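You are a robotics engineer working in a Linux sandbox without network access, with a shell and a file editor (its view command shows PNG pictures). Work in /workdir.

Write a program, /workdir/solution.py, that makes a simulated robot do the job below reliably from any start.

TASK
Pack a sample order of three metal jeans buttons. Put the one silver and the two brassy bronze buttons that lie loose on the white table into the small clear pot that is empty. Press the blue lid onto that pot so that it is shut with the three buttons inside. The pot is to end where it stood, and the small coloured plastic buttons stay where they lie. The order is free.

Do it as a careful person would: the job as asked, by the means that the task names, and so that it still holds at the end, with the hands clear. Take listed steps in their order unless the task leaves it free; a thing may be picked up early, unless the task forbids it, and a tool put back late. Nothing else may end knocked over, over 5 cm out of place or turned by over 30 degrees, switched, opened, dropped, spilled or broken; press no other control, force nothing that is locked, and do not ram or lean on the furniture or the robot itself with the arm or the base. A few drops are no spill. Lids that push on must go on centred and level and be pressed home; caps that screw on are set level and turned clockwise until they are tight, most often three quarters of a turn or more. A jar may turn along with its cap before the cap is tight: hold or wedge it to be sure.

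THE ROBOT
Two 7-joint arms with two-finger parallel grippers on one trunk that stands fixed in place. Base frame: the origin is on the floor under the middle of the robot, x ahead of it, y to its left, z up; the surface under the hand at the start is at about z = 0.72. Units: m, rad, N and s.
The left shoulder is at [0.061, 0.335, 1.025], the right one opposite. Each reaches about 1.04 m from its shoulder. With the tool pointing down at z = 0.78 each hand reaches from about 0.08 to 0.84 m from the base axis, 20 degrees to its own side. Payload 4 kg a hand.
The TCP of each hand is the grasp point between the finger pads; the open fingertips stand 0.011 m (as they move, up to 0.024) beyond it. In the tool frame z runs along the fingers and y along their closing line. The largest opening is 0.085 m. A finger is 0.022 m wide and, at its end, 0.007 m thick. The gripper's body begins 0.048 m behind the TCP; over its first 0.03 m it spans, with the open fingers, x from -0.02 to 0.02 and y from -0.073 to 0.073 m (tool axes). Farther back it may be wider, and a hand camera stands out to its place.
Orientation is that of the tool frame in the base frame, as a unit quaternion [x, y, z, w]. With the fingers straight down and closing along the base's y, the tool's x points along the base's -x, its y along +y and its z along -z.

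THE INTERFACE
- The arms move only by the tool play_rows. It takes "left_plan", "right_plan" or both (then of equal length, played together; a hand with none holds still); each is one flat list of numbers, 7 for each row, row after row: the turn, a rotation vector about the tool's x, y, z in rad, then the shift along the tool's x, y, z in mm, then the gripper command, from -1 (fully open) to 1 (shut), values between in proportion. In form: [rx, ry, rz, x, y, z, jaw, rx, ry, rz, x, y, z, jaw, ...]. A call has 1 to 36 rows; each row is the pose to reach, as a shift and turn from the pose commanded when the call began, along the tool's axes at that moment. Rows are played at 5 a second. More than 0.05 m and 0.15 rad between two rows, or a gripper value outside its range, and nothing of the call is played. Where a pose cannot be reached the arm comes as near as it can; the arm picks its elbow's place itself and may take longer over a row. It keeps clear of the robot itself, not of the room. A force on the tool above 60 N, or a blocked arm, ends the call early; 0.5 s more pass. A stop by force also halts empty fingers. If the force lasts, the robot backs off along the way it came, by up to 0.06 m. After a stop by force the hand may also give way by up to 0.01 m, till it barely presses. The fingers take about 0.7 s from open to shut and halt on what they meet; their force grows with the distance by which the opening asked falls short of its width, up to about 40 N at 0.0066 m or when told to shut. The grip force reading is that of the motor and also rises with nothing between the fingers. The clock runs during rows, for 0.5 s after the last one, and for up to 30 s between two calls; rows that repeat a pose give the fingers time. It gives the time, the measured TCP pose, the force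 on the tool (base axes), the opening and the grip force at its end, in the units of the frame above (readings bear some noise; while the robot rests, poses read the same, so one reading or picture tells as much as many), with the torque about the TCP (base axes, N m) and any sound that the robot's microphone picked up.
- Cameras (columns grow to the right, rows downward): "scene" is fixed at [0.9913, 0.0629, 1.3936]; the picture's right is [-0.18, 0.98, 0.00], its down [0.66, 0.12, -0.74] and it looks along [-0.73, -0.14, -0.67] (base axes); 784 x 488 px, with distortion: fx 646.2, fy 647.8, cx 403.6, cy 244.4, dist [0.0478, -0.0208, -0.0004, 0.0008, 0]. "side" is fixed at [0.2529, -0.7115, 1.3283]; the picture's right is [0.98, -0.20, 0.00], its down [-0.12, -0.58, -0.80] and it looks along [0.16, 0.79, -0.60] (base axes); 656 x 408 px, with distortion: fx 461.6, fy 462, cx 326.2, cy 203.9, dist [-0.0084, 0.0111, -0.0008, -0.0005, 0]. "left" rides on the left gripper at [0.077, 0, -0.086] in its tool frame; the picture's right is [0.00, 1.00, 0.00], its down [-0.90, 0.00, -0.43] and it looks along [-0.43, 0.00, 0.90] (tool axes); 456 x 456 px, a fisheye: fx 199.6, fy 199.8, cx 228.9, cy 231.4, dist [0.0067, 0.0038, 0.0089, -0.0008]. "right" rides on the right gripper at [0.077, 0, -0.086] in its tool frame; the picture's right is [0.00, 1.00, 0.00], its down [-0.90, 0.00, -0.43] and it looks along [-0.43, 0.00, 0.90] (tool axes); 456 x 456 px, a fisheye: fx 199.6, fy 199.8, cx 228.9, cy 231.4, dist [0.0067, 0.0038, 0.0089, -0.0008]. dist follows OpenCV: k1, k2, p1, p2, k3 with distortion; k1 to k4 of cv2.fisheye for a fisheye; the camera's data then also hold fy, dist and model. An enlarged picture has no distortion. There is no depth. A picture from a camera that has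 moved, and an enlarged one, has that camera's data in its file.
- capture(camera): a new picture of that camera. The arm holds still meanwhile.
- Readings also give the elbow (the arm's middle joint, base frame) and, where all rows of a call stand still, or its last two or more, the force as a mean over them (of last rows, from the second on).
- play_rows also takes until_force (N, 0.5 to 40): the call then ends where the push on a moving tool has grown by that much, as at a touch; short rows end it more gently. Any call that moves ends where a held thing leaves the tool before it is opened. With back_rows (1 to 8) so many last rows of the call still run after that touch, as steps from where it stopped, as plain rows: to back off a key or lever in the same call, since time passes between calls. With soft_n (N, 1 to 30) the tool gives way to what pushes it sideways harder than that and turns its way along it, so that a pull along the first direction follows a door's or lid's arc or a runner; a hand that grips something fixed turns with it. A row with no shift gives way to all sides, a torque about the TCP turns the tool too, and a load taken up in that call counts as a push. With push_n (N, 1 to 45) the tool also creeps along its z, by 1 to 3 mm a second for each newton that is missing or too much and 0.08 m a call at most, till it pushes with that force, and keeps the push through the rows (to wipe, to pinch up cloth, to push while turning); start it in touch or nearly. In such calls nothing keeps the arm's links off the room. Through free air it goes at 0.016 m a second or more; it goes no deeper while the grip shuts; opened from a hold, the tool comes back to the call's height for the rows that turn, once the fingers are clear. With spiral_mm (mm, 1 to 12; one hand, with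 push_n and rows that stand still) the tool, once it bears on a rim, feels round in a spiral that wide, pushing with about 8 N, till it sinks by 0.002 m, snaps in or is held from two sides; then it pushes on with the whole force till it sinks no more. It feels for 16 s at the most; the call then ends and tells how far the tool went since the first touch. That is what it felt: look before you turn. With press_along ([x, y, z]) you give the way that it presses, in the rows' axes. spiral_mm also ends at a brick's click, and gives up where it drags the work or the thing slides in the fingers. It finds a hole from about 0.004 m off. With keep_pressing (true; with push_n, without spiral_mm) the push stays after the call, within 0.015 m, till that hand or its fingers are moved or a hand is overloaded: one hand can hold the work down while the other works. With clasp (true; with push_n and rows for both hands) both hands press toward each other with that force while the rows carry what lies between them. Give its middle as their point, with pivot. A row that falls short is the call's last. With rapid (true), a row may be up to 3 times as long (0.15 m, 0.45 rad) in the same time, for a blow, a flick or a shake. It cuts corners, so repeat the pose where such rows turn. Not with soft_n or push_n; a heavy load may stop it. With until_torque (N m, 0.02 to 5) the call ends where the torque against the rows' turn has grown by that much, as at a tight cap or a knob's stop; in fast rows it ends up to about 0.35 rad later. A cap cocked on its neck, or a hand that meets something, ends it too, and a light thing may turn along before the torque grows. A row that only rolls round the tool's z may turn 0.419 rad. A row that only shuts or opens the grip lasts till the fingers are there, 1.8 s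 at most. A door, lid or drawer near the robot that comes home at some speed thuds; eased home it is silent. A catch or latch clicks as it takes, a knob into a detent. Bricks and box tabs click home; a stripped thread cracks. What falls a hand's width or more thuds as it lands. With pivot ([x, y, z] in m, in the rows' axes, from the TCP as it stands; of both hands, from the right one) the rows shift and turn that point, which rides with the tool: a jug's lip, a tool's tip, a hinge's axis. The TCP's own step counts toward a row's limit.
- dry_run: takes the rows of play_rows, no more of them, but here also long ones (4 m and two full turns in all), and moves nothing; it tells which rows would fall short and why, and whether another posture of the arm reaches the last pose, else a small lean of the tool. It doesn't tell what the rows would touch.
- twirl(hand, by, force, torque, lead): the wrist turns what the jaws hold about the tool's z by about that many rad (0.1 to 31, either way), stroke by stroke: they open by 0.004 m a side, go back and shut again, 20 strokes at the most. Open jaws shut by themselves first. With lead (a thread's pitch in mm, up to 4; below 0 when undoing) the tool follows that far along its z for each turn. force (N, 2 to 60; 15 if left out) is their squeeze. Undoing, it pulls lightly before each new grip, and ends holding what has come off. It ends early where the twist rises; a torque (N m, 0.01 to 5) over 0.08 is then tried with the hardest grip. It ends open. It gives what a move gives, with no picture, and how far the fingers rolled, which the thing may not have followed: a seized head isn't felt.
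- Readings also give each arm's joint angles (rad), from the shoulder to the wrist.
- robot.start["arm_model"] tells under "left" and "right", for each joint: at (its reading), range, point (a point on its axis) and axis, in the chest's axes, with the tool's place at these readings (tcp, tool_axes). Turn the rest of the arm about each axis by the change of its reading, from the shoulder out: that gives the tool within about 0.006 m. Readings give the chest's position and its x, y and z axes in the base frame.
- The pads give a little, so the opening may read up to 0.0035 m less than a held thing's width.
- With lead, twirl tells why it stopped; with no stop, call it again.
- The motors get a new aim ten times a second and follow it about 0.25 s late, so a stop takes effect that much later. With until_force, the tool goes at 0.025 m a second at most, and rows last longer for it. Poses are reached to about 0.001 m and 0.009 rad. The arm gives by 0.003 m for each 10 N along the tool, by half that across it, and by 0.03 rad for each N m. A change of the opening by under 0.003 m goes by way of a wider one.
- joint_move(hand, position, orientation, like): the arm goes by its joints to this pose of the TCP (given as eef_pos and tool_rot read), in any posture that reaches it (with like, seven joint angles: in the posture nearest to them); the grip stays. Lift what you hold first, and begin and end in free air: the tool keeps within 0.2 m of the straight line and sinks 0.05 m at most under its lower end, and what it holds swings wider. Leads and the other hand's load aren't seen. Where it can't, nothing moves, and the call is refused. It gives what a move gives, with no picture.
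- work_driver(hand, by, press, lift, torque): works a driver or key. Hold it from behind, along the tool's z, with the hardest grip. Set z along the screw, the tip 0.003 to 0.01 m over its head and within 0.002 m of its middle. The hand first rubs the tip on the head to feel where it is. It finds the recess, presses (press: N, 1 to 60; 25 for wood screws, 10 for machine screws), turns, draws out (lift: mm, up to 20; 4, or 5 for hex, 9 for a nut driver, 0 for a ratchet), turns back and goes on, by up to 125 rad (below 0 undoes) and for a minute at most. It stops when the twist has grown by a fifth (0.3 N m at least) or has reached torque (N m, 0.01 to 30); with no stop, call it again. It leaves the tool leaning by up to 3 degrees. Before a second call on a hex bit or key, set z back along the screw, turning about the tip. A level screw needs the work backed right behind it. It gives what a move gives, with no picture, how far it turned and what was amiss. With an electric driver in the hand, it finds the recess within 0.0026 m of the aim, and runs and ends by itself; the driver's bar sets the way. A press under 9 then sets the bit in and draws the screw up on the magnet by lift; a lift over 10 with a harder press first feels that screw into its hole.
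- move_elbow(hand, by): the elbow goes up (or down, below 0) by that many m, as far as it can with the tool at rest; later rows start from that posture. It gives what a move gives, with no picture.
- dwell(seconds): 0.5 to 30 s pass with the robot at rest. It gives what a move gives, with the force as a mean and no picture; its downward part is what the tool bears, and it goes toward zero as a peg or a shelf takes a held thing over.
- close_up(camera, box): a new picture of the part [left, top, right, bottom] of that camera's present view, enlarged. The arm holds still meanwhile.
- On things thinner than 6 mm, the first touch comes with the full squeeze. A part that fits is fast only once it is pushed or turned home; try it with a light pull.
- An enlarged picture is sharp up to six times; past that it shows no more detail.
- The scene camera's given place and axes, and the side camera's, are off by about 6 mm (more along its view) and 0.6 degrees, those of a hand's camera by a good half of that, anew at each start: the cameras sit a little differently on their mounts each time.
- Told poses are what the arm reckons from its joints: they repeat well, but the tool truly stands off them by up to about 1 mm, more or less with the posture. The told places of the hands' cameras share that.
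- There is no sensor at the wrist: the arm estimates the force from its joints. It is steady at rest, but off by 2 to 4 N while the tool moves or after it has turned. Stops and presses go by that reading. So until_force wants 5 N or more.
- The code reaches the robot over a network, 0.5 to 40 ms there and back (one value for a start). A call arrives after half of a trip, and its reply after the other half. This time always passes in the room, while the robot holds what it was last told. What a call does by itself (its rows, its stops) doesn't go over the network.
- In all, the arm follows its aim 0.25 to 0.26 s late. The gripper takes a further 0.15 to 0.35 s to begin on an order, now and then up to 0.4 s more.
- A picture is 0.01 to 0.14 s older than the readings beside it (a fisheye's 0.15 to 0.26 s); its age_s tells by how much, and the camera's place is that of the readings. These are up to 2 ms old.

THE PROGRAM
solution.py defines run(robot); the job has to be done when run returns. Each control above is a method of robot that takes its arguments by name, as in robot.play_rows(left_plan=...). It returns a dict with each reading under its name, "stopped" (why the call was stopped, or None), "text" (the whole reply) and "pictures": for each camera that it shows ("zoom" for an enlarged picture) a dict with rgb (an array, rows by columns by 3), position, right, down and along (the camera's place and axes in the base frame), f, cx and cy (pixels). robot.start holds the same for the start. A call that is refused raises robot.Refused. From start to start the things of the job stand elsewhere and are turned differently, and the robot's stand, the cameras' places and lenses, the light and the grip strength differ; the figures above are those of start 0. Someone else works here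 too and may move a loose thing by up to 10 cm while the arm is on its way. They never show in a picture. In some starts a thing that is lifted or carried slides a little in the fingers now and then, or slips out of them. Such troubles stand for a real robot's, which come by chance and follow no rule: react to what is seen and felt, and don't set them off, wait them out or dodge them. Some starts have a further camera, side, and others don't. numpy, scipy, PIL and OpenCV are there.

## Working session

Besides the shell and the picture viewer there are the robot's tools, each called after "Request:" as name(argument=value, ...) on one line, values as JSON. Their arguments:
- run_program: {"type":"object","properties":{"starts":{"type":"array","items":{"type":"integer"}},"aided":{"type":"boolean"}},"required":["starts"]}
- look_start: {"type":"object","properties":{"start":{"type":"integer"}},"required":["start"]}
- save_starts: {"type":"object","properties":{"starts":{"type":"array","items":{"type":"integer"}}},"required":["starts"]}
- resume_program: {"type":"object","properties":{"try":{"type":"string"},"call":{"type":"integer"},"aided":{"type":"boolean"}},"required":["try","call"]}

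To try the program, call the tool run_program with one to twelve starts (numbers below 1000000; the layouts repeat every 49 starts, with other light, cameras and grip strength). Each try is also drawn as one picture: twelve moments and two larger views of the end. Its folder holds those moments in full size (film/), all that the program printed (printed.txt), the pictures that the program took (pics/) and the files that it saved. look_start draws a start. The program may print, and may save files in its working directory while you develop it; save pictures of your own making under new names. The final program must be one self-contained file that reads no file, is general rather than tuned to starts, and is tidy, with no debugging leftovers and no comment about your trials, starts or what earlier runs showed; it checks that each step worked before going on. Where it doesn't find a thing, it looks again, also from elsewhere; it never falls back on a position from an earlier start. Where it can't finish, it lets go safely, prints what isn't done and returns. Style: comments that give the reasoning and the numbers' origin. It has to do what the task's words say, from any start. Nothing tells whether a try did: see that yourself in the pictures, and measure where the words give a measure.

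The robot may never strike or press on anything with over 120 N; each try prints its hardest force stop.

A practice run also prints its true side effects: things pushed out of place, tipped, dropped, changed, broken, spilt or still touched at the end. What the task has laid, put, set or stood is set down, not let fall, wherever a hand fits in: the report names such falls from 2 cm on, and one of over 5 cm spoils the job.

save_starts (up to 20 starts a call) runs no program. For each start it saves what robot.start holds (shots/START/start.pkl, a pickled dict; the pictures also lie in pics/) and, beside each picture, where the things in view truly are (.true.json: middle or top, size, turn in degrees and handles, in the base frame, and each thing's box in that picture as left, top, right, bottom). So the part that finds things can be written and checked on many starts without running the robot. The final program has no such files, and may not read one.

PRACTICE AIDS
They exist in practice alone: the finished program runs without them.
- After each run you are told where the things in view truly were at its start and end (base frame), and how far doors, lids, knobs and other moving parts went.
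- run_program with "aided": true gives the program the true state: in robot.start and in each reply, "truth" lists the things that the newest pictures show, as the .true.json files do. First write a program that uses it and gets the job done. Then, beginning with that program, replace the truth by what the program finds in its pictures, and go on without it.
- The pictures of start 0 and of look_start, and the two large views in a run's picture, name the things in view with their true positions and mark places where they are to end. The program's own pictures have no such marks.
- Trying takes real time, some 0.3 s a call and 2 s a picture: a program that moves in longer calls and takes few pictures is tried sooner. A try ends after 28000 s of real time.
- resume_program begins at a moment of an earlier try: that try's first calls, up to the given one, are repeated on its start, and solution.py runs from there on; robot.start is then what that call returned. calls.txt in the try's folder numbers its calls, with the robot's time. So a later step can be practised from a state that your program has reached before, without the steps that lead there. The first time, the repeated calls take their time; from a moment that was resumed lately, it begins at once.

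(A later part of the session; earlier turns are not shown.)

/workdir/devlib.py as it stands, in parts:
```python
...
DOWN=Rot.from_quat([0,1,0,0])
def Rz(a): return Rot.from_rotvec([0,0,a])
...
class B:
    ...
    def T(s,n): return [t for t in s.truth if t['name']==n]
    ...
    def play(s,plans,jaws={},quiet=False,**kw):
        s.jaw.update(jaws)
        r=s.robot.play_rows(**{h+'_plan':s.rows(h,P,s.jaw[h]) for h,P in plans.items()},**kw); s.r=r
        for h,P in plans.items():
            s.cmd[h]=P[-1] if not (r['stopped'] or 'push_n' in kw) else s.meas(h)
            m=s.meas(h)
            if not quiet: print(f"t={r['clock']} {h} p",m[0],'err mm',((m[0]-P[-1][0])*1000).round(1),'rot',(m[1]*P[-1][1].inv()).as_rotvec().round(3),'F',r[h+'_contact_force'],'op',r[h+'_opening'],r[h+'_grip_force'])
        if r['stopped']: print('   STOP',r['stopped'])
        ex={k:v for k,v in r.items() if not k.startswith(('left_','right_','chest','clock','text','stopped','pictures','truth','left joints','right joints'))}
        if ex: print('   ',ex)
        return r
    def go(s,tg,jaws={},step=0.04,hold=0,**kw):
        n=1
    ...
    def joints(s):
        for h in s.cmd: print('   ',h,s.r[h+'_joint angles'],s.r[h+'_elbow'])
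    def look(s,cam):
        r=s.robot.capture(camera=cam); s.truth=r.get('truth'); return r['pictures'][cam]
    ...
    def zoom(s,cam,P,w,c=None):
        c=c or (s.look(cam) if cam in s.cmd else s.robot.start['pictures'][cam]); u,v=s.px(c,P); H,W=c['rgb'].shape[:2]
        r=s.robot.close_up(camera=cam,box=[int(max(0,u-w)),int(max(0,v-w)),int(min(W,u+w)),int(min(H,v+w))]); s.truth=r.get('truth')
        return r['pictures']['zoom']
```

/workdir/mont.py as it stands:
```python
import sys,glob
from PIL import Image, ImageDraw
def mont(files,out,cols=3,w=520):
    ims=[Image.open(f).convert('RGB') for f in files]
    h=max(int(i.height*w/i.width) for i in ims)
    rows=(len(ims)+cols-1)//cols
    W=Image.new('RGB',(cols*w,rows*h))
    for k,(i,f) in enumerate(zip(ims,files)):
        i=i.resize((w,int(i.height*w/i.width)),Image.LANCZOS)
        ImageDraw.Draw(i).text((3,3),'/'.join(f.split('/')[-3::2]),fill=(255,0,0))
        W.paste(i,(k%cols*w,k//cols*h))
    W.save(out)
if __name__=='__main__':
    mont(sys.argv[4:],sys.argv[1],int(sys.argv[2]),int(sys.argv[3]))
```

Request:
run_program(starts=[0], aided=true)

```text
start 0: the program ran to its end; ended at 46 s after 25 calls; force stops 0; side effects: none; picture: runs/005_start0/film.png
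truly, at the start (base frame, m): 20 mm jeans button middle [0.38, 0.067, 0.724], turned 15.0 degrees; stock pot middle [0.576, -0.052, 0.742], turned -18.0 degrees; 17 mm bronze jeans button middle [0.456, 0.113, 0.724], turned 33.0 degrees; 17 mm bronze jeans button middle [0.413, -0.319, 0.724], turned 109.0 degrees; folded cloth middle [0.637, -0.488, 0.722], its own corners [[0.762, -0.606, 0.721], [0.762, -0.363, 0.721], [0.696, -0.362, 0.722], [0.686, -0.614, 0.721]], 61% lying open; 13 mm shank button middle [0.75, -0.16, 0.723], turned 140.0 degrees; pot lid middle [0.57, 0.2, 0.725], turned 90.0 degrees; 14 mm shank button middle [0.84, -0.305, 0.723], turned 172.0 degrees; marker cap middle [0.715, 0.11, 0.73], turned 80.0 degrees; big button tub middle [0.836, -0.531, 0.764], turned 88.0 degrees
truly, at the end (base frame, m): 20 mm jeans button middle [0.38, 0.067, 0.724], turned 15.0 degrees; stock pot middle [0.576, -0.052, 0.742], turned -18.0 degrees; 17 mm bronze jeans button middle [0.456, 0.113, 0.724], turned 33.0 degrees; 17 mm bronze jeans button middle [0.413, -0.319, 0.724], turned 109.0 degrees; pot lid middle [0.57, 0.2, 0.725], turned 90.0 degrees; marker cap middle [0.715, 0.11, 0.73], turned 80.0 degrees; packing slip middle [0.72, 0.195, 0.72], its own corners [[0.757, 0.143, 0.72], [0.757, 0.247, 0.72], [0.683, 0.247, 0.72], [0.683, 0.143, 0.72]], 100% lying open; marker pen middle [0.764, 0.103, 0.729], turned 80.0 degrees; ink pad middle [0.85, 0.195, 0.728], turned 90.0 degrees; sorting pot middle [0.855, 0.025, 0.742], turned 84.0 degrees; folded cloth middle [0.637, -0.488, 0.722], its own corners [[0.762, -0.606, 0.721], [0.762, -0.363, 0.721], [0.696, -0.362, 0.722], [0.686, -0.614, 0.721]], 61% lying open; 13 mm shank button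 middle [0.75, -0.16, 0.723], turned 140.0 degrees; 14 mm shank button middle [0.84, -0.305, 0.723], turned 172.0 degrees; rubber stamp middle [0.99, 0.12, 0.759], turned 100.0 degrees; sorting pot middle [0.975, 0.015, 0.742], turned 98.0 degrees; big button tub middle [0.836, -0.531, 0.764], turned 88.0 degrees
  0.    -0.002] F [-0.6, -0.2, 1.5] op 0.0 29.5
   STOP stopped in row 7 (left hand): the force on the tool changed by as much as was asked; the commanded pose now lies on the row's line, as far along as the tool got
clock: 28.9
left_eef_pos: [0.4805, 0.0004, 0.7435]
left_tool_rot: [0.001, 1.0, -0.004, 0.0]
left_contact_force: [-0.6, -0.2, 1.5]
left_ft_torque: [0.19, 0.0, 0.03]
left_opening: 0.0
left_grip_force: 29.5
left_joint angles: [0.44, 0.934, -0.384, 1.525, 0.442, 0.764, 2.142]
left_elbow: [0.3672, 0.1919, 1.277]
right_eef_pos: [0.5444, -0.2832, 0.976]
right_tool_rot: [0.002, 1.0, 0.001, 0.0]
right_contact_force: [0.0, 0.7, 1.5]
right_ft_torque: [-0.08, 0.02, 0.03]
right_opening: 0.0853
right_grip_force: 0.0
right_joint angles: [-0.471, 0.689, -1.023, 1.436, 0.59, 1.342, 2.557]
right_elbow: [0.291, -0.4569, 1.3528]
left joints allow a turn about the tool's z of: [1.396, -6.283]
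chest position: [0.0001, 0.0, 1.0247]
chest axes: [[1.0, 0.0, 0.0], [0.0, 1.0, 0.0], [0.0, 0.0, 1.0]]
stopped in row 7 (left hand): the force on the tool changed by as much as was asked; the commanded pose now lies on the row's line, as far along as the tool got
t=29.7 left p [0.4798 0.0005 0.7696] err mm [-0.2  0.5 -0.4] rot [ 0.002  0.002 -0.002] F [0.1, 0.2, 0.1] op 0.0 29.7
t=31.8 left p [0.5689 0.2004 0.7627] err mm [-1.1  0.4  0.7] rot [ 0.004  0.    -0.002] F [-0.1, -0.8, 0.2] op 0.0 29.6
t=35.3 left p [0.5696 0.1998 0.7528] err mm [-0.4 -0.2 12.8] rot [ 0.004  0.    -0.002] F [-0.1, 0.7, -0.5] op 0.0 29.8
   STOP stopped in row 15 (left hand): the force on the tool changed by as much as was asked; the commanded pose now lies on the row's line, as far along as the tool got
t=37.1 left p [0.5696 0.1652 0.7619] err mm [-0.4  0.2 -0.1] rot [-0.002  0.     0.   ] F [-0.1, 1.2, -0.3] op 0.0 29.1
t=40.4 left p [0.5695 0.1647 0.7529] err mm [-0.5 -0.3 12.9] rot [-0.002  0.     0.   ] F [0.4, 0.0, 1.4] op 0.0 29.6
   STOP stopped in row 14 (left hand): the force on the tool changed by as much as was asked; the commanded pose now lies on the row's line, as far along as the tool got
t=42.4 left p [0.5702 0.1507 0.762 ] err mm [0.2 0.7 0. ] rot [-0.002  0.     0.   ] F [0.2, 0.0, 0.7] op 0.0 29.7
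t=45.6 left p [0.5705 0.1502 0.753 ] err mm [ 0.5  0.2 13. ] rot [-0.002  0.     0.   ] F [0.2, 0.5, 1.0] op 0.0 29.4
   STOP stopped in row 13 (left hand): the force on the tool changed by as much as was asked; the commanded pose now lies on the row's line, as far along as the tool got
```

```bash
cd /workdir; grep '^t=' runs/005_start0/printed.txt | head -16
```

```text
t=2.4 left p [0.4802 0.0001 0.7798] err mm [ 0.2  0.1 -0.2] rot [ 0.002  0.002 -0.002] F [0.2, -0.8, -0.3] op 0.0853 0.0
t=3.1 left p [0.4799 0.0001 0.7798] err mm [-0.1  0.1 -0.2] rot [ 0.     0.    -0.002] F [0.2, -0.4, -0.7] op 0.0853 0.0
t=4.6 left p [0.4798 0.0002 0.7798] err mm [-0.2  0.2 -0.2] rot [0.    0.002 0.   ] F [0.2, -0.4, -0.8] op 0.0853 0.0
t=6.3 left p [0.4801 0.     0.7522] err mm [0.1 0.  0.2] rot [0. 0. 0.] F [-0.8, 1.1, 0.2] op 0.0853 0.2
t=9.8 left p [0.4805 0.0003 0.7304] err mm [0.5 0.3 8.4] rot [0.002 0.002 0.   ] F [0.4, -0.3, 0.7] op 0.0853 0.5
t=11.5 left p [ 0.4796 -0.0001  0.752 ] err mm [-0.4 -0.1  0. ] rot [-0.    -0.    -0.002] F [1.2, -2.1, -0.1] op 0.0604 0.0
t=13.8 left p [ 0.4797 -0.0005  0.7383] err mm [-0.3 -0.5 16.3] rot [ 0.     0.    -0.002] F [-0.7, 1.1, 1.7] op 0.0604 0.4
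t=15.5 left p [0.4796 0.0004 0.7517] err mm [-0.4  0.4 -0.3] rot [ 0.    -0.002 -0.002] F [-0.8, 0.4, 1.1] op 0.0404 0.0
t=17.8 left p [0.4798 0.     0.742 ] err mm [-0.2  0.  20. ] rot [ 0.    -0.002 -0.002] F [0.1, 0.4, 0.6] op 0.0404 0.0
t=19.5 left p [0.4796 0.0002 0.7515] err mm [-0.4  0.2 -0.5] rot [ 0.    -0.002 -0.002] F [0.7, 0.3, -1.1] op 0.0304 0.1
t=21.5 left p [ 0.4795 -0.0001  0.7431] err mm [-0.5 -0.1 21.1] rot [ 0.     0.    -0.002] F [-0.2, 0.2, 0.5] op 0.0304 0.0
t=23.2 left p [0.4808 0.0007 0.7515] err mm [ 0.8  0.7 -0.5] rot [0.    0.    0.006] F [-1.1, 0.0, -0.1] op 0.0204 0.0
t=25.2 left p [0.4804 0.0002 0.7437] err mm [ 0.4  0.2 21.7] rot [0.002 0.    0.006] F [-0.4, 0.4, 1.0] op 0.0204 0.1
t=27.0 left p [0.4802 0.0003 0.7523] err mm [0.2 0.3 0.3] rot [-0.008  0.    -0.002] F [0.2, 0.2, 0.1] op 0.0 29.3
t=28.9 left p [0.4805 0.0004 0.7435] err mm [ 0.5  0.4 21.5] rot [-0.008  0.    -0.002] F [-0.6, -0.2, 1.5] op 0.0 29.5
t=29.7 left p [0.4798 0.0005 0.7696] err mm [-0.2  0.5 -0.4] rot [ 0.002  0.002 -0.002] F [0.1, 0.2, 0.1] op 0.0 29.7
```

```bash
cd /workdir; cat > e2.py <<'E'
EZ=np.array([0,0,1.])
def clasp_pose(c,ang,side,tilt,gap,ztip):
    f=np.array([np.cos(ang),np.sin(ang),0]); u=np.cross(EZ,f)*side
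    z=-np.sin(tilt)*u-np.cos(tilt)*EZ; R=Rot.from_matrix(np.c_[f,np.cross(z,f),z])
    inward=-np.cos(tilt)*u+np.sin(tilt)*EZ
    edge=np.array([c[0],c[1],0])+u*(0.05+gap)+EZ*(ztip+0.014*np.sin(tilt))
    return edge-inward*0.007-z*0.0235,R
def run(robot):
    b=B(robot)
    lid=np.array(b.T('pot lid')[0]['centre']); pot=np.array(b.T('stock pot')[0]['centre']); py=(np.radians(b.T('stock pot')[0]['yaw'])+np.pi/4)%(np.pi/2)-np.pi/4
    S={'left':1,'right':-1}; t=np.radians(20)
    b.go({h:(b.cmd[h][0],DOWN*Rz(-1.6)) for h in S},{h:1 for h in S})
    b.go({h:(b.cmd[h][0],DOWN*Rz(-np.pi)) for h in S})
    cp=lambda c,a,g,z:{h:clasp_pose(c,a,S[h],t,g,z) for h in S}
    b.go(cp(lid,0,0.06,0.80)); b.joints()
    b.go(cp(lid,0,0.008,0.74),step=0.02); b.joints()
    b.go(cp(lid,0,0.008,0.7212),step=0.005,hold=1)
    b.look('left');b.look('right')
    for g in (0.002,0.001,0,-0.001,-0.002):
        b.go(cp(lid,0,g,0.7212),step=0.002,hold=2)
    b.look('left');b.zoom('scene',lid,90)
    b.go(cp(lid,0,g,0.735),step=0.005,hold=2)
    b.go(cp(lid,0,g,0.78),step=0.01,hold=2)
    b.look('left');print(b.T('pot lid'))
    n=24
    b.play({h:[clasp_pose(lid+(pot-lid)*min(1,i/n),py*min(1,i/n),S[h],t,g,0.78) for i in range(1,n+3)] for h in S}); b.joints()
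    b.look('left');b.look('right');b.zoom('scene',pot,90);print(b.T('pot lid'),b.T('stock pot'))
    for z in (0.768,0.764,0.762,0.760,0.758,0.756):
        b.go(cp(pot,py,g,z),step=0.003,hold=2)
    b.zoom('scene',pot,90);print(b.T('pot lid'),b.T('stock pot'))
    b.go(cp(pot,py,0.015,z),step=0.003,hold=2)
    b.zoom('scene',pot,90);print(b.T('pot lid'),b.T('stock pot'))
    b.go(cp(pot,py,0.04,0.82))
    b.go({'right':([0.45,-0.35,0.9],DOWN*Rz(-np.pi))})
    b.go({'left':([pot[0],pot[1],0.80],DOWN*Rz(-np.pi))})
    b.go({'left':([pot[0],pot[1],0.78],None)},step=0.001,until_force=5)
    for F in (10,20,30,40):
        r=b.go({'left':(b.cmd['left'][0],None)},hold=8,push_n=F)
        print(r['text'].split('\n')[-2:])
    b.go({'left':([pot[0],pot[1],0.85],None)})
    b.zoom('scene',pot,90);print(b.T('pot lid'),b.T('stock pot'))
E
cat devlib.py e2.py > solution.py
```

```text
(no output)
```

Request:
run_program(starts=[0], aided=true)

```text
start 0: the program ran to its end; ended at 42 s after 40 calls; force stops 0; side effects: none; picture: runs/006_start0/film.png
truly, at the start (base frame, m): 20 mm jeans button middle [0.38, 0.067, 0.724], turned 15.0 degrees; stock pot middle [0.576, -0.052, 0.742], turned -18.0 degrees; 17 mm bronze jeans button middle [0.456, 0.113, 0.724], turned 33.0 degrees; 17 mm bronze jeans button middle [0.413, -0.319, 0.724], turned 109.0 degrees; folded cloth middle [0.637, -0.488, 0.722], its own corners [[0.762, -0.606, 0.721], [0.762, -0.363, 0.721], [0.696, -0.362, 0.722], [0.686, -0.614, 0.721]], 61% lying open; 13 mm shank button middle [0.75, -0.16, 0.723], turned 140.0 degrees; pot lid middle [0.57, 0.2, 0.725], turned 90.0 degrees; 14 mm shank button middle [0.84, -0.305, 0.723], turned 172.0 degrees; marker cap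 middle [0.715, 0.11, 0.73], turned 80.0 degrees; big button tub middle [0.836, -0.531, 0.764], turned 88.0 degrees
truly, at the end (base frame, m): 20 mm jeans button middle [0.38, 0.067, 0.724], turned 15.0 degrees; stock pot middle [0.576, -0.052, 0.742], turned -18.0 degrees; 17 mm bronze jeans button middle [0.456, 0.113, 0.724], turned 33.0 degrees; 17 mm bronze jeans button middle [0.413, -0.319, 0.724], turned 109.0 degrees; pot lid middle [0.57, 0.2, 0.725], turned 90.0 degrees; marker cap middle [0.715, 0.11, 0.73], turned 80.0 degrees; packing slip middle [0.72, 0.195, 0.72], its own corners [[0.757, 0.143, 0.72], [0.757, 0.247, 0.72], [0.683, 0.247, 0.72], [0.683, 0.143, 0.72]], 100% lying open; marker pen middle [0.764, 0.103, 0.729], turned 80.0 degrees
 [1.4, 0.8, -3.0] op 0.0 32.9
    {'left hand out of reach, approached as far as the arm can': 'row 4 (row 4: joint 4 at its end (1 is at the shoulder); short by 0.026 m and 0.105 rad)'}
t=36.4 left p [0.166  0.2059 0.9347] err mm [-410.   257.9  154.7] rot [ 0.181 -0.212 -2.008] F [-0.2, 0.9, 1.3] op 0.0 32.3
    {'left hand out of reach, approached as far as the arm can': 'row 7 (row 7: joint 4 at its end (1 is at the shoulder); short by 0.003 m and 0.0 rad)'}
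t=37.3 left p [0.167  0.2047 0.9336] err mm [-409.   256.7  153.6] rot [ 0.181 -0.212 -2.008] F [0.0, 0.9, 1.2] op 0.0 32.2
    {'left hand out of reach, approached as far as the arm can': 'row 2 (row 2: joint 4 at its end (1 is at the shoulder); short by 0.0 m and 0.0 rad)'}
['chest position: [0.0001, 0.0, 1.0247]', 'chest axes: [[1.0, 0.0, 0.0], [0.0, 1.0, 0.0], [0.0, 0.0, 1.0]]']
t=38.0 left p [0.1673 0.204  0.9326] err mm [ 0.3 -0.7 -1. ] rot [0. 0. 0.] F [0.3, 0.8, 1.2] op 0.0 31.8
    {'left hand out of reach, approached as far as the arm can': 'row 1 (row 1: joint 4 at its end (1 is at the shoulder); short by 0.0 m and 0.0 rad)'}
['chest position: [0.0001, 0.0, 1.0247]', 'chest axes: [[1.0, 0.0, 0.0], [0.0, 1.0, 0.0], [0.0, 0.0, 1.0]]']
t=38.8 left p [0.1683 0.2031 0.9326] err mm [ 1.  -0.9  0. ] rot [0. 0. 0.] F [0.1, 0.8, 0.9] op 0.0 32.1
    {'left hand out of reach, approached as far as the arm can': 'row 1 (row 1: joint 4 at its end (1 is at the shoulder); short by 0.0 m and 0.0 rad)'}
['chest position: [0.0001, 0.0, 1.0247]', 'chest axes: [[1.0, 0.0, 0.0], [0.0, 1.0, 0.0], [0.0, 0.0, 1.0]]']
t=39.5 left p [0.1685 0.2021 0.9313] err mm [ 0.2 -1.  -1.3] rot [0. 0. 0.] F [-0.1, 1.0, 1.0] op 0.0 31.9
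    {'left hand out of reach, approached as far as the arm can': 'row 1 (row 1: joint 4 at its end (1 is at the shoulder); short by 0.0 m and 0.0 rad)'}
['chest position: [0.0001, 0.0, 1.0247]', 'chest axes: [[1.0, 0.0, 0.0], [0.0, 1.0, 0.0], [0.0, 0.0, 1.0]]']
t=41.6 left p [0.359  0.0854 0.8917] err mm [-217.   137.4   41.7] rot [0.002 0.001 0.001] F [-0.6, 0.6, 2.5] op 0.0 32.3
    {'left hand out of reach, approached as far as the arm can': 'row 7 (row 7: the arm would meet the other arm; short by 0.036 m and 0.0 rad)'}
[{'name': 'pot lid', 'centre': [0.57, 0.2, 0.725], 'size': [0.1, 0.1, 0.01], 'yaw': 90.0, 'tilt': 0, 'foot_top_z': [0.72, 0.729]}] [{'name': 'stock pot', 'centre': [0.576, -0.052, 0.742], 'size': [0.094, 0.094, 0.045], 'yaw': -18.0, 'tilt': 0, 'foot_top_z': [0.72, 0.765]}]
```

```bash
cd /workdir; d=$(ls -d runs/* | tail -1); cut -c1-330 $d/printed.txt | head -75
```

```text
t=2.4 left p [0.442  0.126  1.0754] err mm [-0.2  0.5 -0.2] rot [-0.004  0.001 -0.532] F [2.2, 0.4, -1.7] op 0.0 32.1
t=2.4 right p [ 0.5434 -0.2826  0.9754] err mm [-1.   0.6 -0.6] rot [ 0.001  0.001 -0.598] F [0.3, -1.5, -1.3] op 0.0 21.1
    {'right hand out of reach, approached as far as the arm can': 'row 8 (row 8: joint 6, 7 at its end (1 is at the shoulder); short by 0.001 m and 0.07 rad)'}
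t=3.1 left p [0.4426 0.125  1.0756] err mm [ 0.4 -0.5  0. ] rot [-0.002  0.002 -1.946] F [1.7, 1.2, -1.5] op 0.0 32.3
t=3.1 right p [ 0.5426 -0.2823  0.9756] err mm [-1.8  0.9 -0.4] rot [ 0.005 -0.002 -2.134] F [-0.2, -0.9, -2.5] op 0.0 21.9
    {'right hand out of reach, approached as far as the arm can': 'row 1 (row 1: joint 6, 7 at its end (1 is at the shoulder); short by 0.001 m and 0.122 rad)'}
t=3.9 left p [0.4555 0.1058 1.0508] err mm [-114.5 -218.8  226.3] rot [ 0.21  -0.304 -1.927] F [0.6, 1.0, -0.6] op 0.0 31.8
t=3.9 right p [ 0.5452 -0.2843  0.9731] err mm [ -24.8 -359.7  148.6] rot [-0.193  0.364 -2.109] F [-0.5, -0.7, -1.3] op 0.0 22.1
    {'right hand out of reach, approached as far as the arm can': 'row 1 (row 1: joint 6, 7 at its end (1 is at the shoulder); short by 0.035 m and 0.035 rad)'}
    left [0.314, 0.4, -0.304, 1.36, 0.112, 1.433, 1.332] [0.216, 0.2849, 1.4129]
    right [-0.476, 1.325, -2.033, 1.454, 1.365, 2.04, 3.067] [0.4138, -0.53, 1.1332]
t=4.8 left p [0.4414 0.1124 1.0139] err mm [-128.6 -160.2  249.4] rot [ 0.21  -0.306 -1.928] F [0.4, 0.9, -1.6] op 0.0 32.4
t=4.8 right p [ 0.5526 -0.2885  0.9447] err mm [ -17.4 -415.9  180.2] rot [-0.189  0.368 -2.117] F [-2.0, -0.8, -1.6] op 0.0 21.2
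    {'right hand out of reach, approached as far as the arm can': 'row 2 (row 2: joint 6, 7 at its end (1 is at the shoulder); short by 0.01 m and 0.0 rad)'}
    left [0.304, 0.386, -0.305, 1.504, 0.112, 1.304, 1.325] [0.2109, 0.2891, 1.416]
    right [-0.476, 1.398, -2.047, 1.482, 1.435, 2.047, 3.061] [0.4211, -0.533, 1.103]
t=6.3 left p [0.4466 0.11   0.9954] err mm [-123.4 -162.6  249.7] rot [ 0.21  -0.306 -1.928] F [0.7, 1.1, -1.1] op 0.0 32.1
t=6.3 right p [ 0.5472 -0.2854  0.9266] err mm [ -22.8 -412.8  180.9] rot [-0.192  0.363 -2.118] F [0.6, -0.3, -0.6] op 0.0 21.8
t=8.1 left p [0.4418 0.1121 0.9939] err mm [-128.2 -154.5  248.2] rot [ 0.21  -0.306 -1.928] F [1.4, 0.8, -0.9] op 0.0 31.9
t=8.1 right p [ 0.5519 -0.2884  0.925 ] err mm [ -18.1 -421.8  179.3] rot [-0.192  0.363 -2.118] F [-0.6, -0.7, -1.3] op 0.0 21.3
t=9.2 left p [0.4411 0.1121 0.994 ] err mm [-128.9 -153.5  248.3] rot [ 0.21  -0.306 -1.928] F [1.7, 1.0, -1.2] op 0.0 32.2
t=9.2 right p [ 0.553  -0.2882  0.9247] err mm [ -17.  -422.6  179. ] rot [-0.192  0.363 -2.118] F [-1.4, -0.7, -2.9] op 0.0 21.8
t=10.3 left p [0.4402 0.1125 0.9938] err mm [-129.8 -152.1  248.1] rot [ 0.21  -0.306 -1.928] F [2.0, 0.8, -1.0] op 0.0 32.3
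t=10.3 right p [ 0.5531 -0.2894  0.9247] err mm [ -16.9 -424.8  179. ] rot [-0.192  0.363 -2.118] F [-1.0, -0.7, -2.3] op 0.0 21.1
t=11.4 left p [0.4394 0.1133 0.9935] err mm [-130.6 -150.3  247.8] rot [ 0.21  -0.306 -1.928] F [1.6, 0.7, -1.1] op 0.0 32.3
t=11.4 right p [ 0.5544 -0.2902  0.9246] err mm [ -15.6 -426.6  178.9] rot [-0.192  0.363 -2.118] F [-1.0, -0.9, -3.9] op 0.0 21.8
t=12.5 left p [0.4383 0.1129 0.9936] err mm [-131.7 -149.7  247.9] rot [ 0.21  -0.306 -1.928] F [1.5, 0.8, -1.1] op 0.0 32.3
t=12.5 right p [ 0.5554 -0.2904  0.9239] err mm [ -14.6 -427.8  178.2] rot [-0.192  0.363 -2.118] F [-2.0, -1.1, -2.3] op 0.0 22.2
t=13.7 left p [0.4344 0.1145 1.0068] err mm [-135.6 -148.1  247.3] rot [ 0.21  -0.306 -1.928] F [1.6, 1.4, -1.7] op 0.0 31.8
t=13.7 right p [ 0.556  -0.2907  0.9323] err mm [ -14.  -428.1  172.8] rot [-0.192  0.363 -2.118] F [0.1, -2.0, -4.1] op 0.0 21.9
    {'right hand out of reach, approached as far as the arm can': 'row 3 (row 3: joint 6, 7 at its end (1 is at the shoulder); short by 0.006 m and 0.0 rad)'}
t=14.6 left p [0.4285 0.1169 1.023 ] err mm [-141.5 -145.7  218.5] rot [ 0.21  -0.306 -1.928] F [1.3, 0.8, -1.2] op 0.0 32.3
t=14.6 right p [ 0.5574 -0.2921  0.9411] err mm [ -12.6 -429.5  136.6] rot [-0.18   0.36  -2.127] F [-1.3, -0.6, -4.2] op 0.0 21.4
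    {'right hand out of reach, approached as far as the arm can': 'row 2 (row 2: joint 6, 7 at its end (1 is at the shoulder); short by 0.01 m and 0.0 rad)'}
[{'name': 'pot lid', 'centre': [0.57, 0.2, 0.725], 'size': [0.1, 0.1, 0.01], 'yaw': 90.0, 'tilt': 0, 'foot_top_z': [0.72, 0.729]}]
t=20.4 left p [0.1945 0.1829 0.9438] err mm [-400.8  175.3  139.3] rot [ 0.206 -0.307 -1.929] F [1.6, 1.5, -2.0] op 0.0 32.3
t=20.4 right p [ 0.3673 -0.1514  1.0207] err mm [-189.4  -39.8  216.2] rot [-0.182  0.36  -2.126] F [0.1, -2.4, 0.1] op 0.0 21.7
    left [0.417, -0.063, -0.492, 2.286, 0.061, 0.979, 1.3] [0.0361, 0.3471, 1.4451]
    right [-0.3, 0.887, -1.784, 1.686, 0.819, 1.747, 2.335] [0.364, -0.4379, 1.296]
[{'name': 'pot lid', 'centre': [0.57, 0.2, 0.725], 'size': [0.1, 0.1, 0.01], 'yaw': 90.0, 'tilt': 0, 'foot_top_z': [0.72, 0.729]}] [{'name': 'stock pot', 'centre': [0.576, -0.052, 0.742], 'size': [0.094, 0.094, 0.045], 'yaw': -18.0, 'tilt': 0, 'foot_top_z': [0.72, 0.765]}]
t=22.4 left p [0.1976 0.1813 0.9329] err mm [-397.7  173.7  140.4] rot [ 0.206 -0.307 -1.929] F [0.9, 1.0, -1.3] op 0.0 32.3
t=22.4 right p [ 0.3641 -0.1491  1.0093] err mm [-192.6  -37.5  216.8] rot [-0.182  0.36  -2.126] F [0.2, -1.8, -0.3] op 0.0 21.5
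t=23.7 left p [0.1989 0.1806 0.9291] err mm [-396.4  173.   140.6] rot [ 0.206 -0.307 -1.929] F [0.6, 1.5, -1.0] op 0.0 32.3
t=23.7 right p [ 0.3629 -0.148   1.006 ] err mm [-193.8  -36.4  217.5] rot [-0.182  0.36  -2.126] F [0.4, -1.8, -0.6] op 0.0 21.6
t=24.8 left p [0.1994 0.1805 0.927 ] err mm [-395.9  172.9  140.5] rot [ 0.206 -0.307 -1.929] F [0.6, 1.6, -0.9] op 0.0 31.6
t=24.8 right p [ 0.3625 -0.1478  1.0039] err mm [-194.2  -36.2  217.4] rot [-0.182  0.36  -2.126] F [0.0, -0.5, -1.5] op 0.0 21.9
t=25.9 left p [0.1999 0.1807 0.9253] err mm [-395.4  173.1  140.8] rot [ 0.206 -0.307 -1.929] F [0.9, 1.4, -1.0] op 0.0 31.6
t=25.9 right p [ 0.3619 -0.1479  1.0022] err mm [-194.8  -36.3  217.7] rot [-0.182  0.36  -2.126] F [0.2, -0.1, -0.6] op 0.0 21.6
t=27.0 left p [0.2007 0.1809 0.9236] err mm [-394.6  173.3  141.1] rot [ 0.206 -0.307 -1.929] F [0.7, 1.4, -0.5] op 0.0 31.9
t=27.0 right p [ 0.3616 -0.1469  1.0001] err mm [-195.1  -35.3  217.6] rot [-0.182  0.36  -2.126] F [-0.2, -0.5, -0.2] op 0.0 22.1
t=28.1 left p [0.201  0.1798 0.9213] err mm [-394.3  172.2  140.8] rot [ 0.206 -0.307 -1.929] F [0.2, 1.3, -0.1] op 0.0 32.2
t=28.1 right p [ 0.3608 -0.1469  0.9983] err mm [-195.9  -35.3  217.8] rot [-0.182  0.36  -2.126] F [0.2, -1.5, -1.0] op 0.0 22.0
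[{'name': 'pot lid', 'centre': [0.57, 0.2, 0.725], 'size': [0.1, 0.1, 0.01], 'yaw': 90.0, 'tilt': 0, 'foot_top_z': [0.72, 0.729]}] [{'name': 'stock pot', 'centre': [0.576, -0.052, 0.742], 'size': [0.094, 0.094, 0.045], 'yaw': -18.0, 'tilt': 0, 'foot_top_z': [0.72, 0.765]}]
t=30.3 left p [0.214  0.1693 0.9262] err mm [-386.6  145.6  145.7] rot [ 0.206 -0.307 -1.929] F [0.7, 1.2, -0.8] op 0.0 32.5
t=30.3 right p [ 0.351  -0.1337  1.0034] err mm [-200.4   -6.   222.9] rot [-0.183  0.358 -2.126] F [0.0, -3.2, -1.6] op 0.0 21.4
[{'name': 'pot lid', 'centre': [0.57, 0.2, 0.725], 'size': [0.1, 0.1, 0.01], 'yaw': 90.0, 'tilt': 0, 'foot_top_z': [0.72, 0.729]}] [{'name': 'stock pot', 'centre': [0.576, -0.052, 0.742], 'size': [0.094, 0.094, 0.045], 'yaw': -18.0, 'tilt': 0, 'foot_top_z': [0.72, 0.765]}]
t=31.3 left p [0.2133 0.1613 0.9948] err mm [-395.   113.8  150.3] rot [ 0.208 -0.31  -1.929] F [0.4, 0.5, -1.5] op 0.0 32.5
t=31.3 right p [ 0.3529 -0.127   1.0717] err mm [-190.8   24.5  227.2] rot [-0.182  0.36  -2.126] F [-0.2, -1.3, -1.7] op 0.0 21.9
t=33.0 right p [0.2622 0.0449 1.1892] err mm [-187.8  394.9  289.2] rot [-0.186  0.353 -2.128] F [-0.1, -0.8, -4.0] op 0.0 21.4
t=34.3 left p [0.1644 0.2071 0.9385] err mm [-411.6  259.1  138.5] rot [ 0.182 -0.215 -2.007] F [1.4, 0.8, -3.0] op 0.0 32.9
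    {'left hand out of reach, approached as far as the arm can': 'row 4 (row 4: joint 4 at its end (1 is at the shoulder); short by 0.026 m and 0.105 rad)'}
t=36.4 left p [0.166  0.2059 0.9347] err mm [-410.   257.9  154.7] rot [ 0.181 -0.212 -2.008] F [-0.2, 0.9, 1.3] op 0.0 32.3
    {'left hand out of reach, approached as far as the arm can': 'row 7 (row 7: joint 4 at its end (1 is at the shoulder); short by 0.003 m and 0.0 rad)'}
t=37.3 left p [0.167  0.2047 0.9336] err mm [-409.   256.7  153.6] rot [ 0.181 -0.212 -2.008] F [0.0, 0.9, 1.2] op 0.0 32.2
    {'left hand out of reach, approached as far as the arm can': 'row 2 (row 2: joint 4 at its end (1 is at the shoulder); short by 0.0 m and 0.0 rad)'}
['chest position: [0.0001, 0.0, 1.0247]', 'chest axes: [[1.0, 0.0, 0.0], [0.0, 1.0, 0.0], [0.0, 0.0, 1.0]]']
t=38.0 left p [0.1673 0.204  0.9326] err mm [ 0.3 -0.7 -1. ] rot [0. 0. 0.] F [0.3, 0.8, 1.2] op 0.0 31.8
    {'left hand out of reach, approached as far as the arm can': 'row 1 (row 1: joint 4 at its end (1 is at the shoulder); short by 0.0 m and 0.0 rad)'}
['chest position: [0.0001, 0.0, 1.0247]', 'chest axes: [[1.0, 0.0, 0.0], [0.0, 1.0, 0.0], [0.0, 0.0, 1.0]]']
t=38.8 left p [0.1683 0.2031 0.9326] err mm [ 1.  -0.9  0. ] rot [0. 0. 0.] F [0.1, 0.8, 0.9] op 0.0 32.1
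    {'left hand out of reach, approached as far as the arm can': 'row 1 (row 1: joint 4 at its end (1 is at the shoulder); short by 0.0 m and 0.0 rad)'}
['chest position: [0.0001, 0.0, 1.0247]', 'chest axes: [[1.0, 0.0, 0.0], [0.0, 1.0, 0.0], [0.0, 0.0, 1.0]]']
t=39.5 left p [0.1685 0.2021 0.9313] err mm [ 0.2 -1.  -1.3] rot [0. 0. 0.] F [-0.1, 1.0, 1.0] op 0.0 31.9
    {'left hand out of reach, approached as far as the arm can': 'row 1 (row 1: joint 4 at its end (1 is at the shoulder); short by 0.0 m and 0.0 rad)'}
['chest position: [0.0001, 0.0, 1.0247]', 'chest axes: [[1.0, 0.0, 0.0], [0.0, 1.0, 0.0], [0.0, 0.0, 1.0]]']
```

```bash
cd /workdir; python3 - <<'E'
s=open('devlib.py').read()
s=s.replace("        if ex: print('   ',ex)\n","        if ex: print('   ',ex)\n        if 'out of reach' in r['text']: s.joints(); raise RuntimeError('short')\n")
open('devlib.py','w').write(s)
s=open('e2.py').read()
s=s.replace("DOWN*Rz(-1.6)","DOWN*Rz(-1.6*S[h])").replace("        print(r['text'].split('\\n')[-2:])\n","")
s=s.replace("print(b.T('pot lid'),b.T('stock pot'))","b.show()").replace("print(b.T('pot lid'))","b.show()")
open('e2.py','w').write(s)
open('devlib.py','a').write('''    def show(s):
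        print('    TRUE',[(t['name'][:5],t['centre'],t['yaw'],t['tilt'],t['foot_top_z']) for t in s.truth if t['name'] in('pot lid','stock pot')])
''')
E
cat devlib.py e2.py > solution.py
```

```text
(no output)
```

Request:
run_program(starts=[0], aided=true)

```text
start 0: the program ran to its end; ended at 57 s after 40 calls; force stops 0; side effects: none; picture: runs/007_start0/film.png
truly, at the start (base frame, m): 20 mm jeans button middle [0.38, 0.067, 0.724], turned 15.0 degrees; stock pot middle [0.576, -0.052, 0.742], turned -18.0 degrees; 17 mm bronze jeans button middle [0.456, 0.113, 0.724], turned 33.0 degrees; 17 mm bronze jeans button middle [0.413, -0.319, 0.724], turned 109.0 degrees; folded cloth middle [0.637, -0.488, 0.722], its own corners [[0.762, -0.606, 0.721], [0.762, -0.363, 0.721], [0.696, -0.362, 0.722], [0.686, -0.614, 0.721]], 61% lying open; 13 mm shank button middle [0.75, -0.16, 0.723], turned 140.0 degrees; pot lid middle [0.57, 0.2, 0.725], turned 90.0 degrees; 14 mm shank button middle [0.84, -0.305, 0.723], turned 172.0 degrees; marker cap middle [0.715, 0.11, 0.73], turned 80.0 degrees; big button tub middle [0.836, -0.531, 0.764], turned 88.0 degrees
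truly, at the end (base frame, m): 20 mm jeans button middle [0.38, 0.067, 0.724], turned 15.0 degrees; stock pot middle [0.578, -0.054, 0.742], turned -18.0 degrees; 17 mm bronze jeans button middle [0.456, 0.113, 0.724], turned 33.0 degrees; 17 mm bronze jeans button middle [0.413, -0.319, 0.724], turned 109.0 degrees; 13 mm shank button middle [0.75, -0.16, 0.723], turned 140.0 degrees; marker cap middle [0.715, 0.11, 0.73], turned 80.0 degrees; pot lid middle [0.57, 0.2, 0.725], turned 90.0 degrees; marker pen middle [0.764, 0.103, 0.729], turned 80.0 degrees; folded cloth middle [0.637, -0.488, 0.722], its own corners [[0.762, -0.606, 0.721], [0.762, -0.363, 0.721], [0.696, -0.362, 0.722], [0.686, -0.614, 0.721]], 61% lying open; packing slip middle [0.72, 0.195, 0.72], its own corners [[0.757, 0.143, 0.72], [0.757, 0.247, 0.72], [0.683, 0.247, 0.72], [0.683, 0.143, 0.72]], 100% lying open; sorting pot middle [0.855, 0.025, 0.742], turned 84.0 degrees; digital scale middle [0.915, -0.15, 0.729], turned 86.0 degrees; 14 mm shank button middle [0.84, -0.305, 0.723], turned 172.0 degrees; ink pad middle [0.85, 0.195, 0.728], turned 90.0 degrees; big tub lid middle [0.355, -0.7, 0.725], turned 90.0 degrees; sorting pot middle [0.975, 0.015, 0.742], turned 98.0 degrees
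.2] rot [ 0.004  0.003 -0.001] F [2.4, 1.2, -2.1] op 0.0 31.6
t=32.2 right p [ 0.5565 -0.1118  0.7845] err mm [-0.2 -0.2  0. ] rot [ 0.002 -0.005  0.004] F [0.6, 0.9, 8.3] op 0.0 21.6
t=33.3 left p [0.5957 0.008  0.7824] err mm [ 0.4  0.4 -0.1] rot [ 0.004  0.003 -0.001] F [2.3, 1.4, -2.1] op 0.0 31.9
t=33.3 right p [ 0.5565 -0.1118  0.7823] err mm [-0.2 -0.2 -0.2] rot [ 0.002 -0.005  0.004] F [0.7, 0.7, 8.7] op 0.0 22.1
t=34.4 left p [0.5958 0.0079 0.7801] err mm [ 0.5  0.3 -0.4] rot [ 0.004  0.003 -0.001] F [2.3, 1.1, -2.8] op 0.0 32.2
t=34.4 right p [ 0.5566 -0.1118  0.7806] err mm [-0.1 -0.2  0.1] rot [ 0.002 -0.005  0.004] F [-0.4, 0.5, 9.3] op 0.0 22.0
    TRUE [('stock', [0.576, -0.052, 0.742], -18.0, 0, [0.72, 0.765]), ('pot l', [0.57, 0.2, 0.725], 90.0, 0, [0.72, 0.729])]
t=36.5 left p [0.601  0.0238 0.7803] err mm [ 0.4  0.1 -0.2] rot [ 0.004  0.003 -0.001] F [2.4, 1.9, -2.5] op 0.0 32.5
t=36.5 right p [ 0.5517 -0.1282  0.7808] err mm [ 0.3 -0.5  0.3] rot [ 0.002 -0.005  0.004] F [0.8, 2.7, 7.7] op 0.0 21.4
    TRUE [('stock', [0.576, -0.052, 0.742], -18.0, 0, [0.72, 0.765]), ('pot l', [0.57, 0.2, 0.725], 90.0, 0, [0.72, 0.729])]
t=37.6 left p [0.6083 0.0482 0.8446] err mm [-0.   0.7  0.1] rot [ 0.001 -0.     0.002] F [2.9, 2.1, -1.7] op 0.0 32.4
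t=37.6 right p [ 0.5436 -0.1517  0.8445] err mm [-0.1 -0.2  0. ] rot [0.001 0.    0.   ] F [0.1, 1.8, 6.6] op 0.0 21.5
t=40.1 right p [ 0.4508 -0.3493  0.8991] err mm [ 0.8  0.7 -0.9] rot [-0.002 -0.002  0.   ] F [0.1, 1.2, 8.7] op 0.0 21.4
t=41.4 left p [ 0.577  -0.0507  0.8   ] err mm [1.  1.3 0. ] rot [-0.    -0.006  0.   ] F [3.2, 3.0, -1.9] op 0.0 33.0
t=46.1 left p [ 0.5756 -0.0514  0.78  ] err mm [-0.4  0.6  0. ] rot [-0.002 -0.004  0.   ] F [0.3, 0.5, 0.0] op 0.0 31.9
t=48.5 left p [ 0.5764 -0.0519  0.7461] err mm [  0.4   0.1 -33.9] rot [-0.004 -0.006 -0.002] F [-2.0, 0.5, 4.7] op 0.0 30.0
t=50.8 left p [ 0.5775 -0.0531  0.7456] err mm [ 1.1 -1.2 -0.5] rot [-0.    -0.002  0.   ] F [-5.9, 4.0, 19.7] op 0.0 30.0
t=53.1 left p [ 0.5789 -0.0538  0.7455] err mm [ 1.4 -0.7 -0.1] rot [-0.006 -0.002 -0.002] F [-7.6, 4.6, 28.4] op 0.0 30.0
t=55.4 left p [ 0.5802 -0.0549  0.7455] err mm [ 1.3 -1.1  0. ] rot [-0.002 -0.002 -0.   ] F [-9.3, 6.4, 39.1] op 0.0 29.7
t=56.5 left p [ 0.5727 -0.0502  0.8208] err mm [ -3.3   1.8 -29.2] rot [0.01  0.006 0.002] F [-0.5, 0.2, -1.4] op 0.0 32.7
    TRUE [('stock', [0.578, -0.054, 0.742], -18.0, 0, [0.72, 0.765]), ('pot l', [0.57, 0.2, 0.725], 90.0, 0, [0.72, 0.729])]
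```

```bash
cd /workdir; d=$(ls -d runs/* | tail -1); cut -c1-200 $d/printed.txt | sed 's/ rot \[[^]]*\]//; s/ op .*//' | head -60
```

```text
t=2.9 left p [0.4418 0.1253 1.0756] err mm [-0.4 -0.2  0. ] F [2.3, 2.1, -2.1]
t=2.9 right p [ 0.544  -0.2832  0.9758] err mm [-0.4  0.  -0.2] F [1.2, 1.6, 5.0]
t=5.9 left p [0.4425 0.1254 1.0756] err mm [ 0.3 -0.1  0. ] F [1.9, 2.1, -2.5]
t=5.9 right p [ 0.5444 -0.2836  0.9764] err mm [ 0.  -0.4  0.4] F [0.1, 2.2, 9.0]
t=8.4 left p [0.5697 0.3244 0.8239] err mm [-0.3 -0.2 -0.6] F [3.3, 2.4, -1.9]
t=8.4 right p [0.5702 0.0745 0.8234] err mm [ 0.2 -0.9 -1.1] F [0.8, 0.4, 6.3]
    left [-0.213, 0.763, -0.024, 1.562, -0.412, 0.93, 0.464] [0.3429, 0.397, 1.3289]
    right [0.37, 0.929, -0.328, 1.243, -0.04, 0.813, -0.518] [0.3749, -0.214, 1.2781]
t=9.7 left p [0.5695 0.2727 0.7644] err mm [-0.5  0.1 -0.1] F [2.5, 2.0, -1.9]
t=9.7 right p [0.5698 0.1274 0.7641] err mm [-0.2  0.  -0.4] F [0.6, 0.3, 8.2]
    left [-0.133, 0.855, -0.058, 1.62, -0.452, 0.752, 0.442] [0.374, 0.3769, 1.3011]
    right [0.469, 1.068, -0.297, 1.138, -0.035, 0.757, -0.562] [0.3911, -0.169, 1.2288]
t=11.2 left p [0.5706 0.2729 0.7461] err mm [0.6 0.3 0.4] F [2.8, 0.9, -2.1]
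t=11.2 right p [0.5696 0.1275 0.7452] err mm [-0.4  0.1 -0.5] F [0.9, 0.9, 7.6]
t=13.0 left p [0.5699 0.2665 0.746 ] err mm [-0.1 -0.1  0.3] F [2.5, 1.9, -1.9]
t=13.0 right p [0.5694 0.1335 0.7453] err mm [-0.6  0.1 -0.4] F [-0.7, -1.3, 7.9]
t=14.1 left p [0.5705 0.2656 0.746 ] err mm [ 0.5 -0.   0.3] F [2.5, 2.0, -1.8]
t=14.1 right p [0.5693 0.1347 0.7454] err mm [-0.7  0.3 -0.3] F [0.2, -0.1, 7.7]
t=15.2 left p [0.5706 0.2645 0.746 ] err mm [ 0.6 -0.1  0.3] F [2.6, 1.9, -1.5]
t=15.2 right p [0.5702 0.1356 0.7455] err mm [ 0.2  0.2 -0.2] F [-0.1, 0.9, 7.8]
t=16.3 left p [0.5707 0.2634 0.7459] err mm [ 0.7 -0.2  0.2] F [2.4, 1.9, -1.5]
t=16.3 right p [0.5698 0.1361 0.7452] err mm [-0.2 -0.3 -0.5] F [1.1, 1.2, 7.8]
t=17.4 left p [0.5707 0.2636 0.7459] err mm [0.7 1.  0.2] F [2.5, 1.9, -1.5]
t=17.4 right p [0.5696 0.1371 0.7455] err mm [-0.4 -0.3 -0.2] F [0.8, 1.0, 7.4]
t=19.0 left p [0.5709 0.2634 0.7594] err mm [ 0.9  0.8 -0.1] F [3.6, 1.9, -2.2]
t=19.0 right p [0.5698 0.137  0.7593] err mm [-0.2 -0.4 -0.2] F [0.9, 1.2, 7.3]
t=20.9 left p [0.57   0.2631 0.8046] err mm [0.  0.5 0.1] F [3.3, 2.4, -3.3]
t=20.9 right p [0.5697 0.137  0.8044] err mm [-0.3 -0.4 -0.1] F [0.4, 0.8, 7.6]
    TRUE [('stock', [0.576, -0.052, 0.742], -18.0, 0, [0.72, 0.765]), ('pot l', [0.57, 0.2, 0.725], 90.0, 0, [0.72, 0.729])]
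t=26.6 left p [0.5955 0.0082 0.8039] err mm [ 0.2  0.6 -0.6] F [3.5, 2.0, -1.4]
t=26.6 right p [ 0.5564 -0.1118  0.8046] err mm [-0.3 -0.2  0.1] F [0.3, 2.0, 7.0]
    left [0.333, 0.969, -0.075, 1.173, -0.339, 1.011, 0.119] [0.3891, 0.2221, 1.2641]
    right [0.021, 0.764, -0.351, 1.724, -0.113, 0.49, -0.469] [0.35, -0.3299, 1.33]
    TRUE [('stock', [0.576, -0.052, 0.742], -18.0, 0, [0.72, 0.765]), ('pot l', [0.57, 0.2, 0.725], 90.0, 0, [0.72, 0.729])]
t=28.6 left p [0.5953 0.0082 0.7932] err mm [-0.   0.6  0.7] F [2.8, 1.6, -1.3]
t=28.6 right p [ 0.5565 -0.1114  0.7923] err mm [-0.2  0.2 -0.2] F [0.3, 0.3, 8.6]
t=29.9 left p [0.5953 0.0081 0.7882] err mm [-0.   0.5 -0.3] F [2.7, 1.4, -1.7]
t=29.9 right p [ 0.5565 -0.1117  0.7887] err mm [-0.2 -0.1  0.2] F [0.2, 0.5, 8.8]
t=31.1 left p [0.5956 0.008  0.7861] err mm [ 0.3  0.4 -0.4] F [2.7, 1.3, -2.0]
t=31.1 right p [ 0.5566 -0.1116  0.7865] err mm [-0.1 -0.   0. ] F [0.1, 0.3, 8.9]
t=32.2 left p [0.5956 0.0081 0.7843] err mm [ 0.3  0.5 -0.2] F [2.4, 1.2, -2.1]
t=32.2 right p [ 0.5565 -0.1118  0.7845] err mm [-0.2 -0.2  0. ] F [0.6, 0.9, 8.3]
t=33.3 left p [0.5957 0.008  0.7824] err mm [ 0.4  0.4 -0.1] F [2.3, 1.4, -2.1]
t=33.3 right p [ 0.5565 -0.1118  0.7823] err mm [-0.2 -0.2 -0.2] F [0.7, 0.7, 8.7]
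t=34.4 left p [0.5958 0.0079 0.7801] err mm [ 0.5  0.3 -0.4] F [2.3, 1.1, -2.8]
t=34.4 right p [ 0.5566 -0.1118  0.7806] err mm [-0.1 -0.2  0.1] F [-0.4, 0.5, 9.3]
    TRUE [('stock', [0.576, -0.052, 0.742], -18.0, 0, [0.72, 0.765]), ('pot l', [0.57, 0.2, 0.725], 90.0, 0, [0.72, 0.729])]
t=36.5 left p [0.601  0.0238 0.7803] err mm [ 0.4  0.1 -0.2] F [2.4, 1.9, -2.5]
t=36.5 right p [ 0.5517 -0.1282  0.7808] err mm [ 0.3 -0.5  0.3] F [0.8, 2.7, 7.7]
    TRUE [('stock', [0.576, -0.052, 0.742], -18.0, 0, [0.72, 0.765]), ('pot l', [0.57, 0.2, 0.725], 90.0, 0, [0.72, 0.729])]
t=37.6 left p [0.6083 0.0482 0.8446] err mm [-0.   0.7  0.1] F [2.9, 2.1, -1.7]
t=37.6 right p [ 0.5436 -0.1517  0.8445] err mm [-0.1 -0.2  0. ] F [0.1, 1.8, 6.6]
t=40.1 right p [ 0.4508 -0.3493  0.8991] err mm [ 0.8  0.7 -0.9] F [0.1, 1.2, 8.7]
t=41.4 left p [ 0.577  -0.0507  0.8   ] err mm [1.  1.3 0. ] F [3.2, 3.0, -1.9]
t=46.1 left p [ 0.5756 -0.0514  0.78  ] err mm [-0.4  0.6  0. ] F [0.3, 0.5, 0.0]
t=48.5 left p [ 0.5764 -0.0519  0.7461] err mm [  0.4   0.1 -33.9] F [-2.0, 0.5, 4.7]
t=50.8 left p [ 0.5775 -0.0531  0.7456] err mm [ 1.1 -1.2 -0.5] F [-5.9, 4.0, 19.7]
t=53.1 left p [ 0.5789 -0.0538  0.7455] err mm [ 1.4 -0.7 -0.1] F [-7.6, 4.6, 28.4]
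t=55.4 left p [ 0.5802 -0.0549  0.7455] err mm [ 1.3 -1.1  0. ] F [-9.3, 6.4, 39.1]
t=56.5 left p [ 0.5727 -0.0502  0.8208] err mm [ -3.3   1.8 -29.2] F [-0.5, 0.2, -1.4]
```

```bash
cd /workdir; ls runs/007_start0/pics/*.png | xargs -n1 basename | tr '\n' ' '; p=runs/007_start0/pics; python3 mont.py v/a.png 3 560 $(ls $p/*.png | sed -n '6,8p')
```

```text
000_left.png 000_right.png 000_scene.png 000_side.png 008_left.png 009_right.png 016_left.png 017_zoom.png 020_left.png 023_left.png 024_right.png 025_zoom.png 033_zoom.png 035_zoom.png 048_zoom.png 
```

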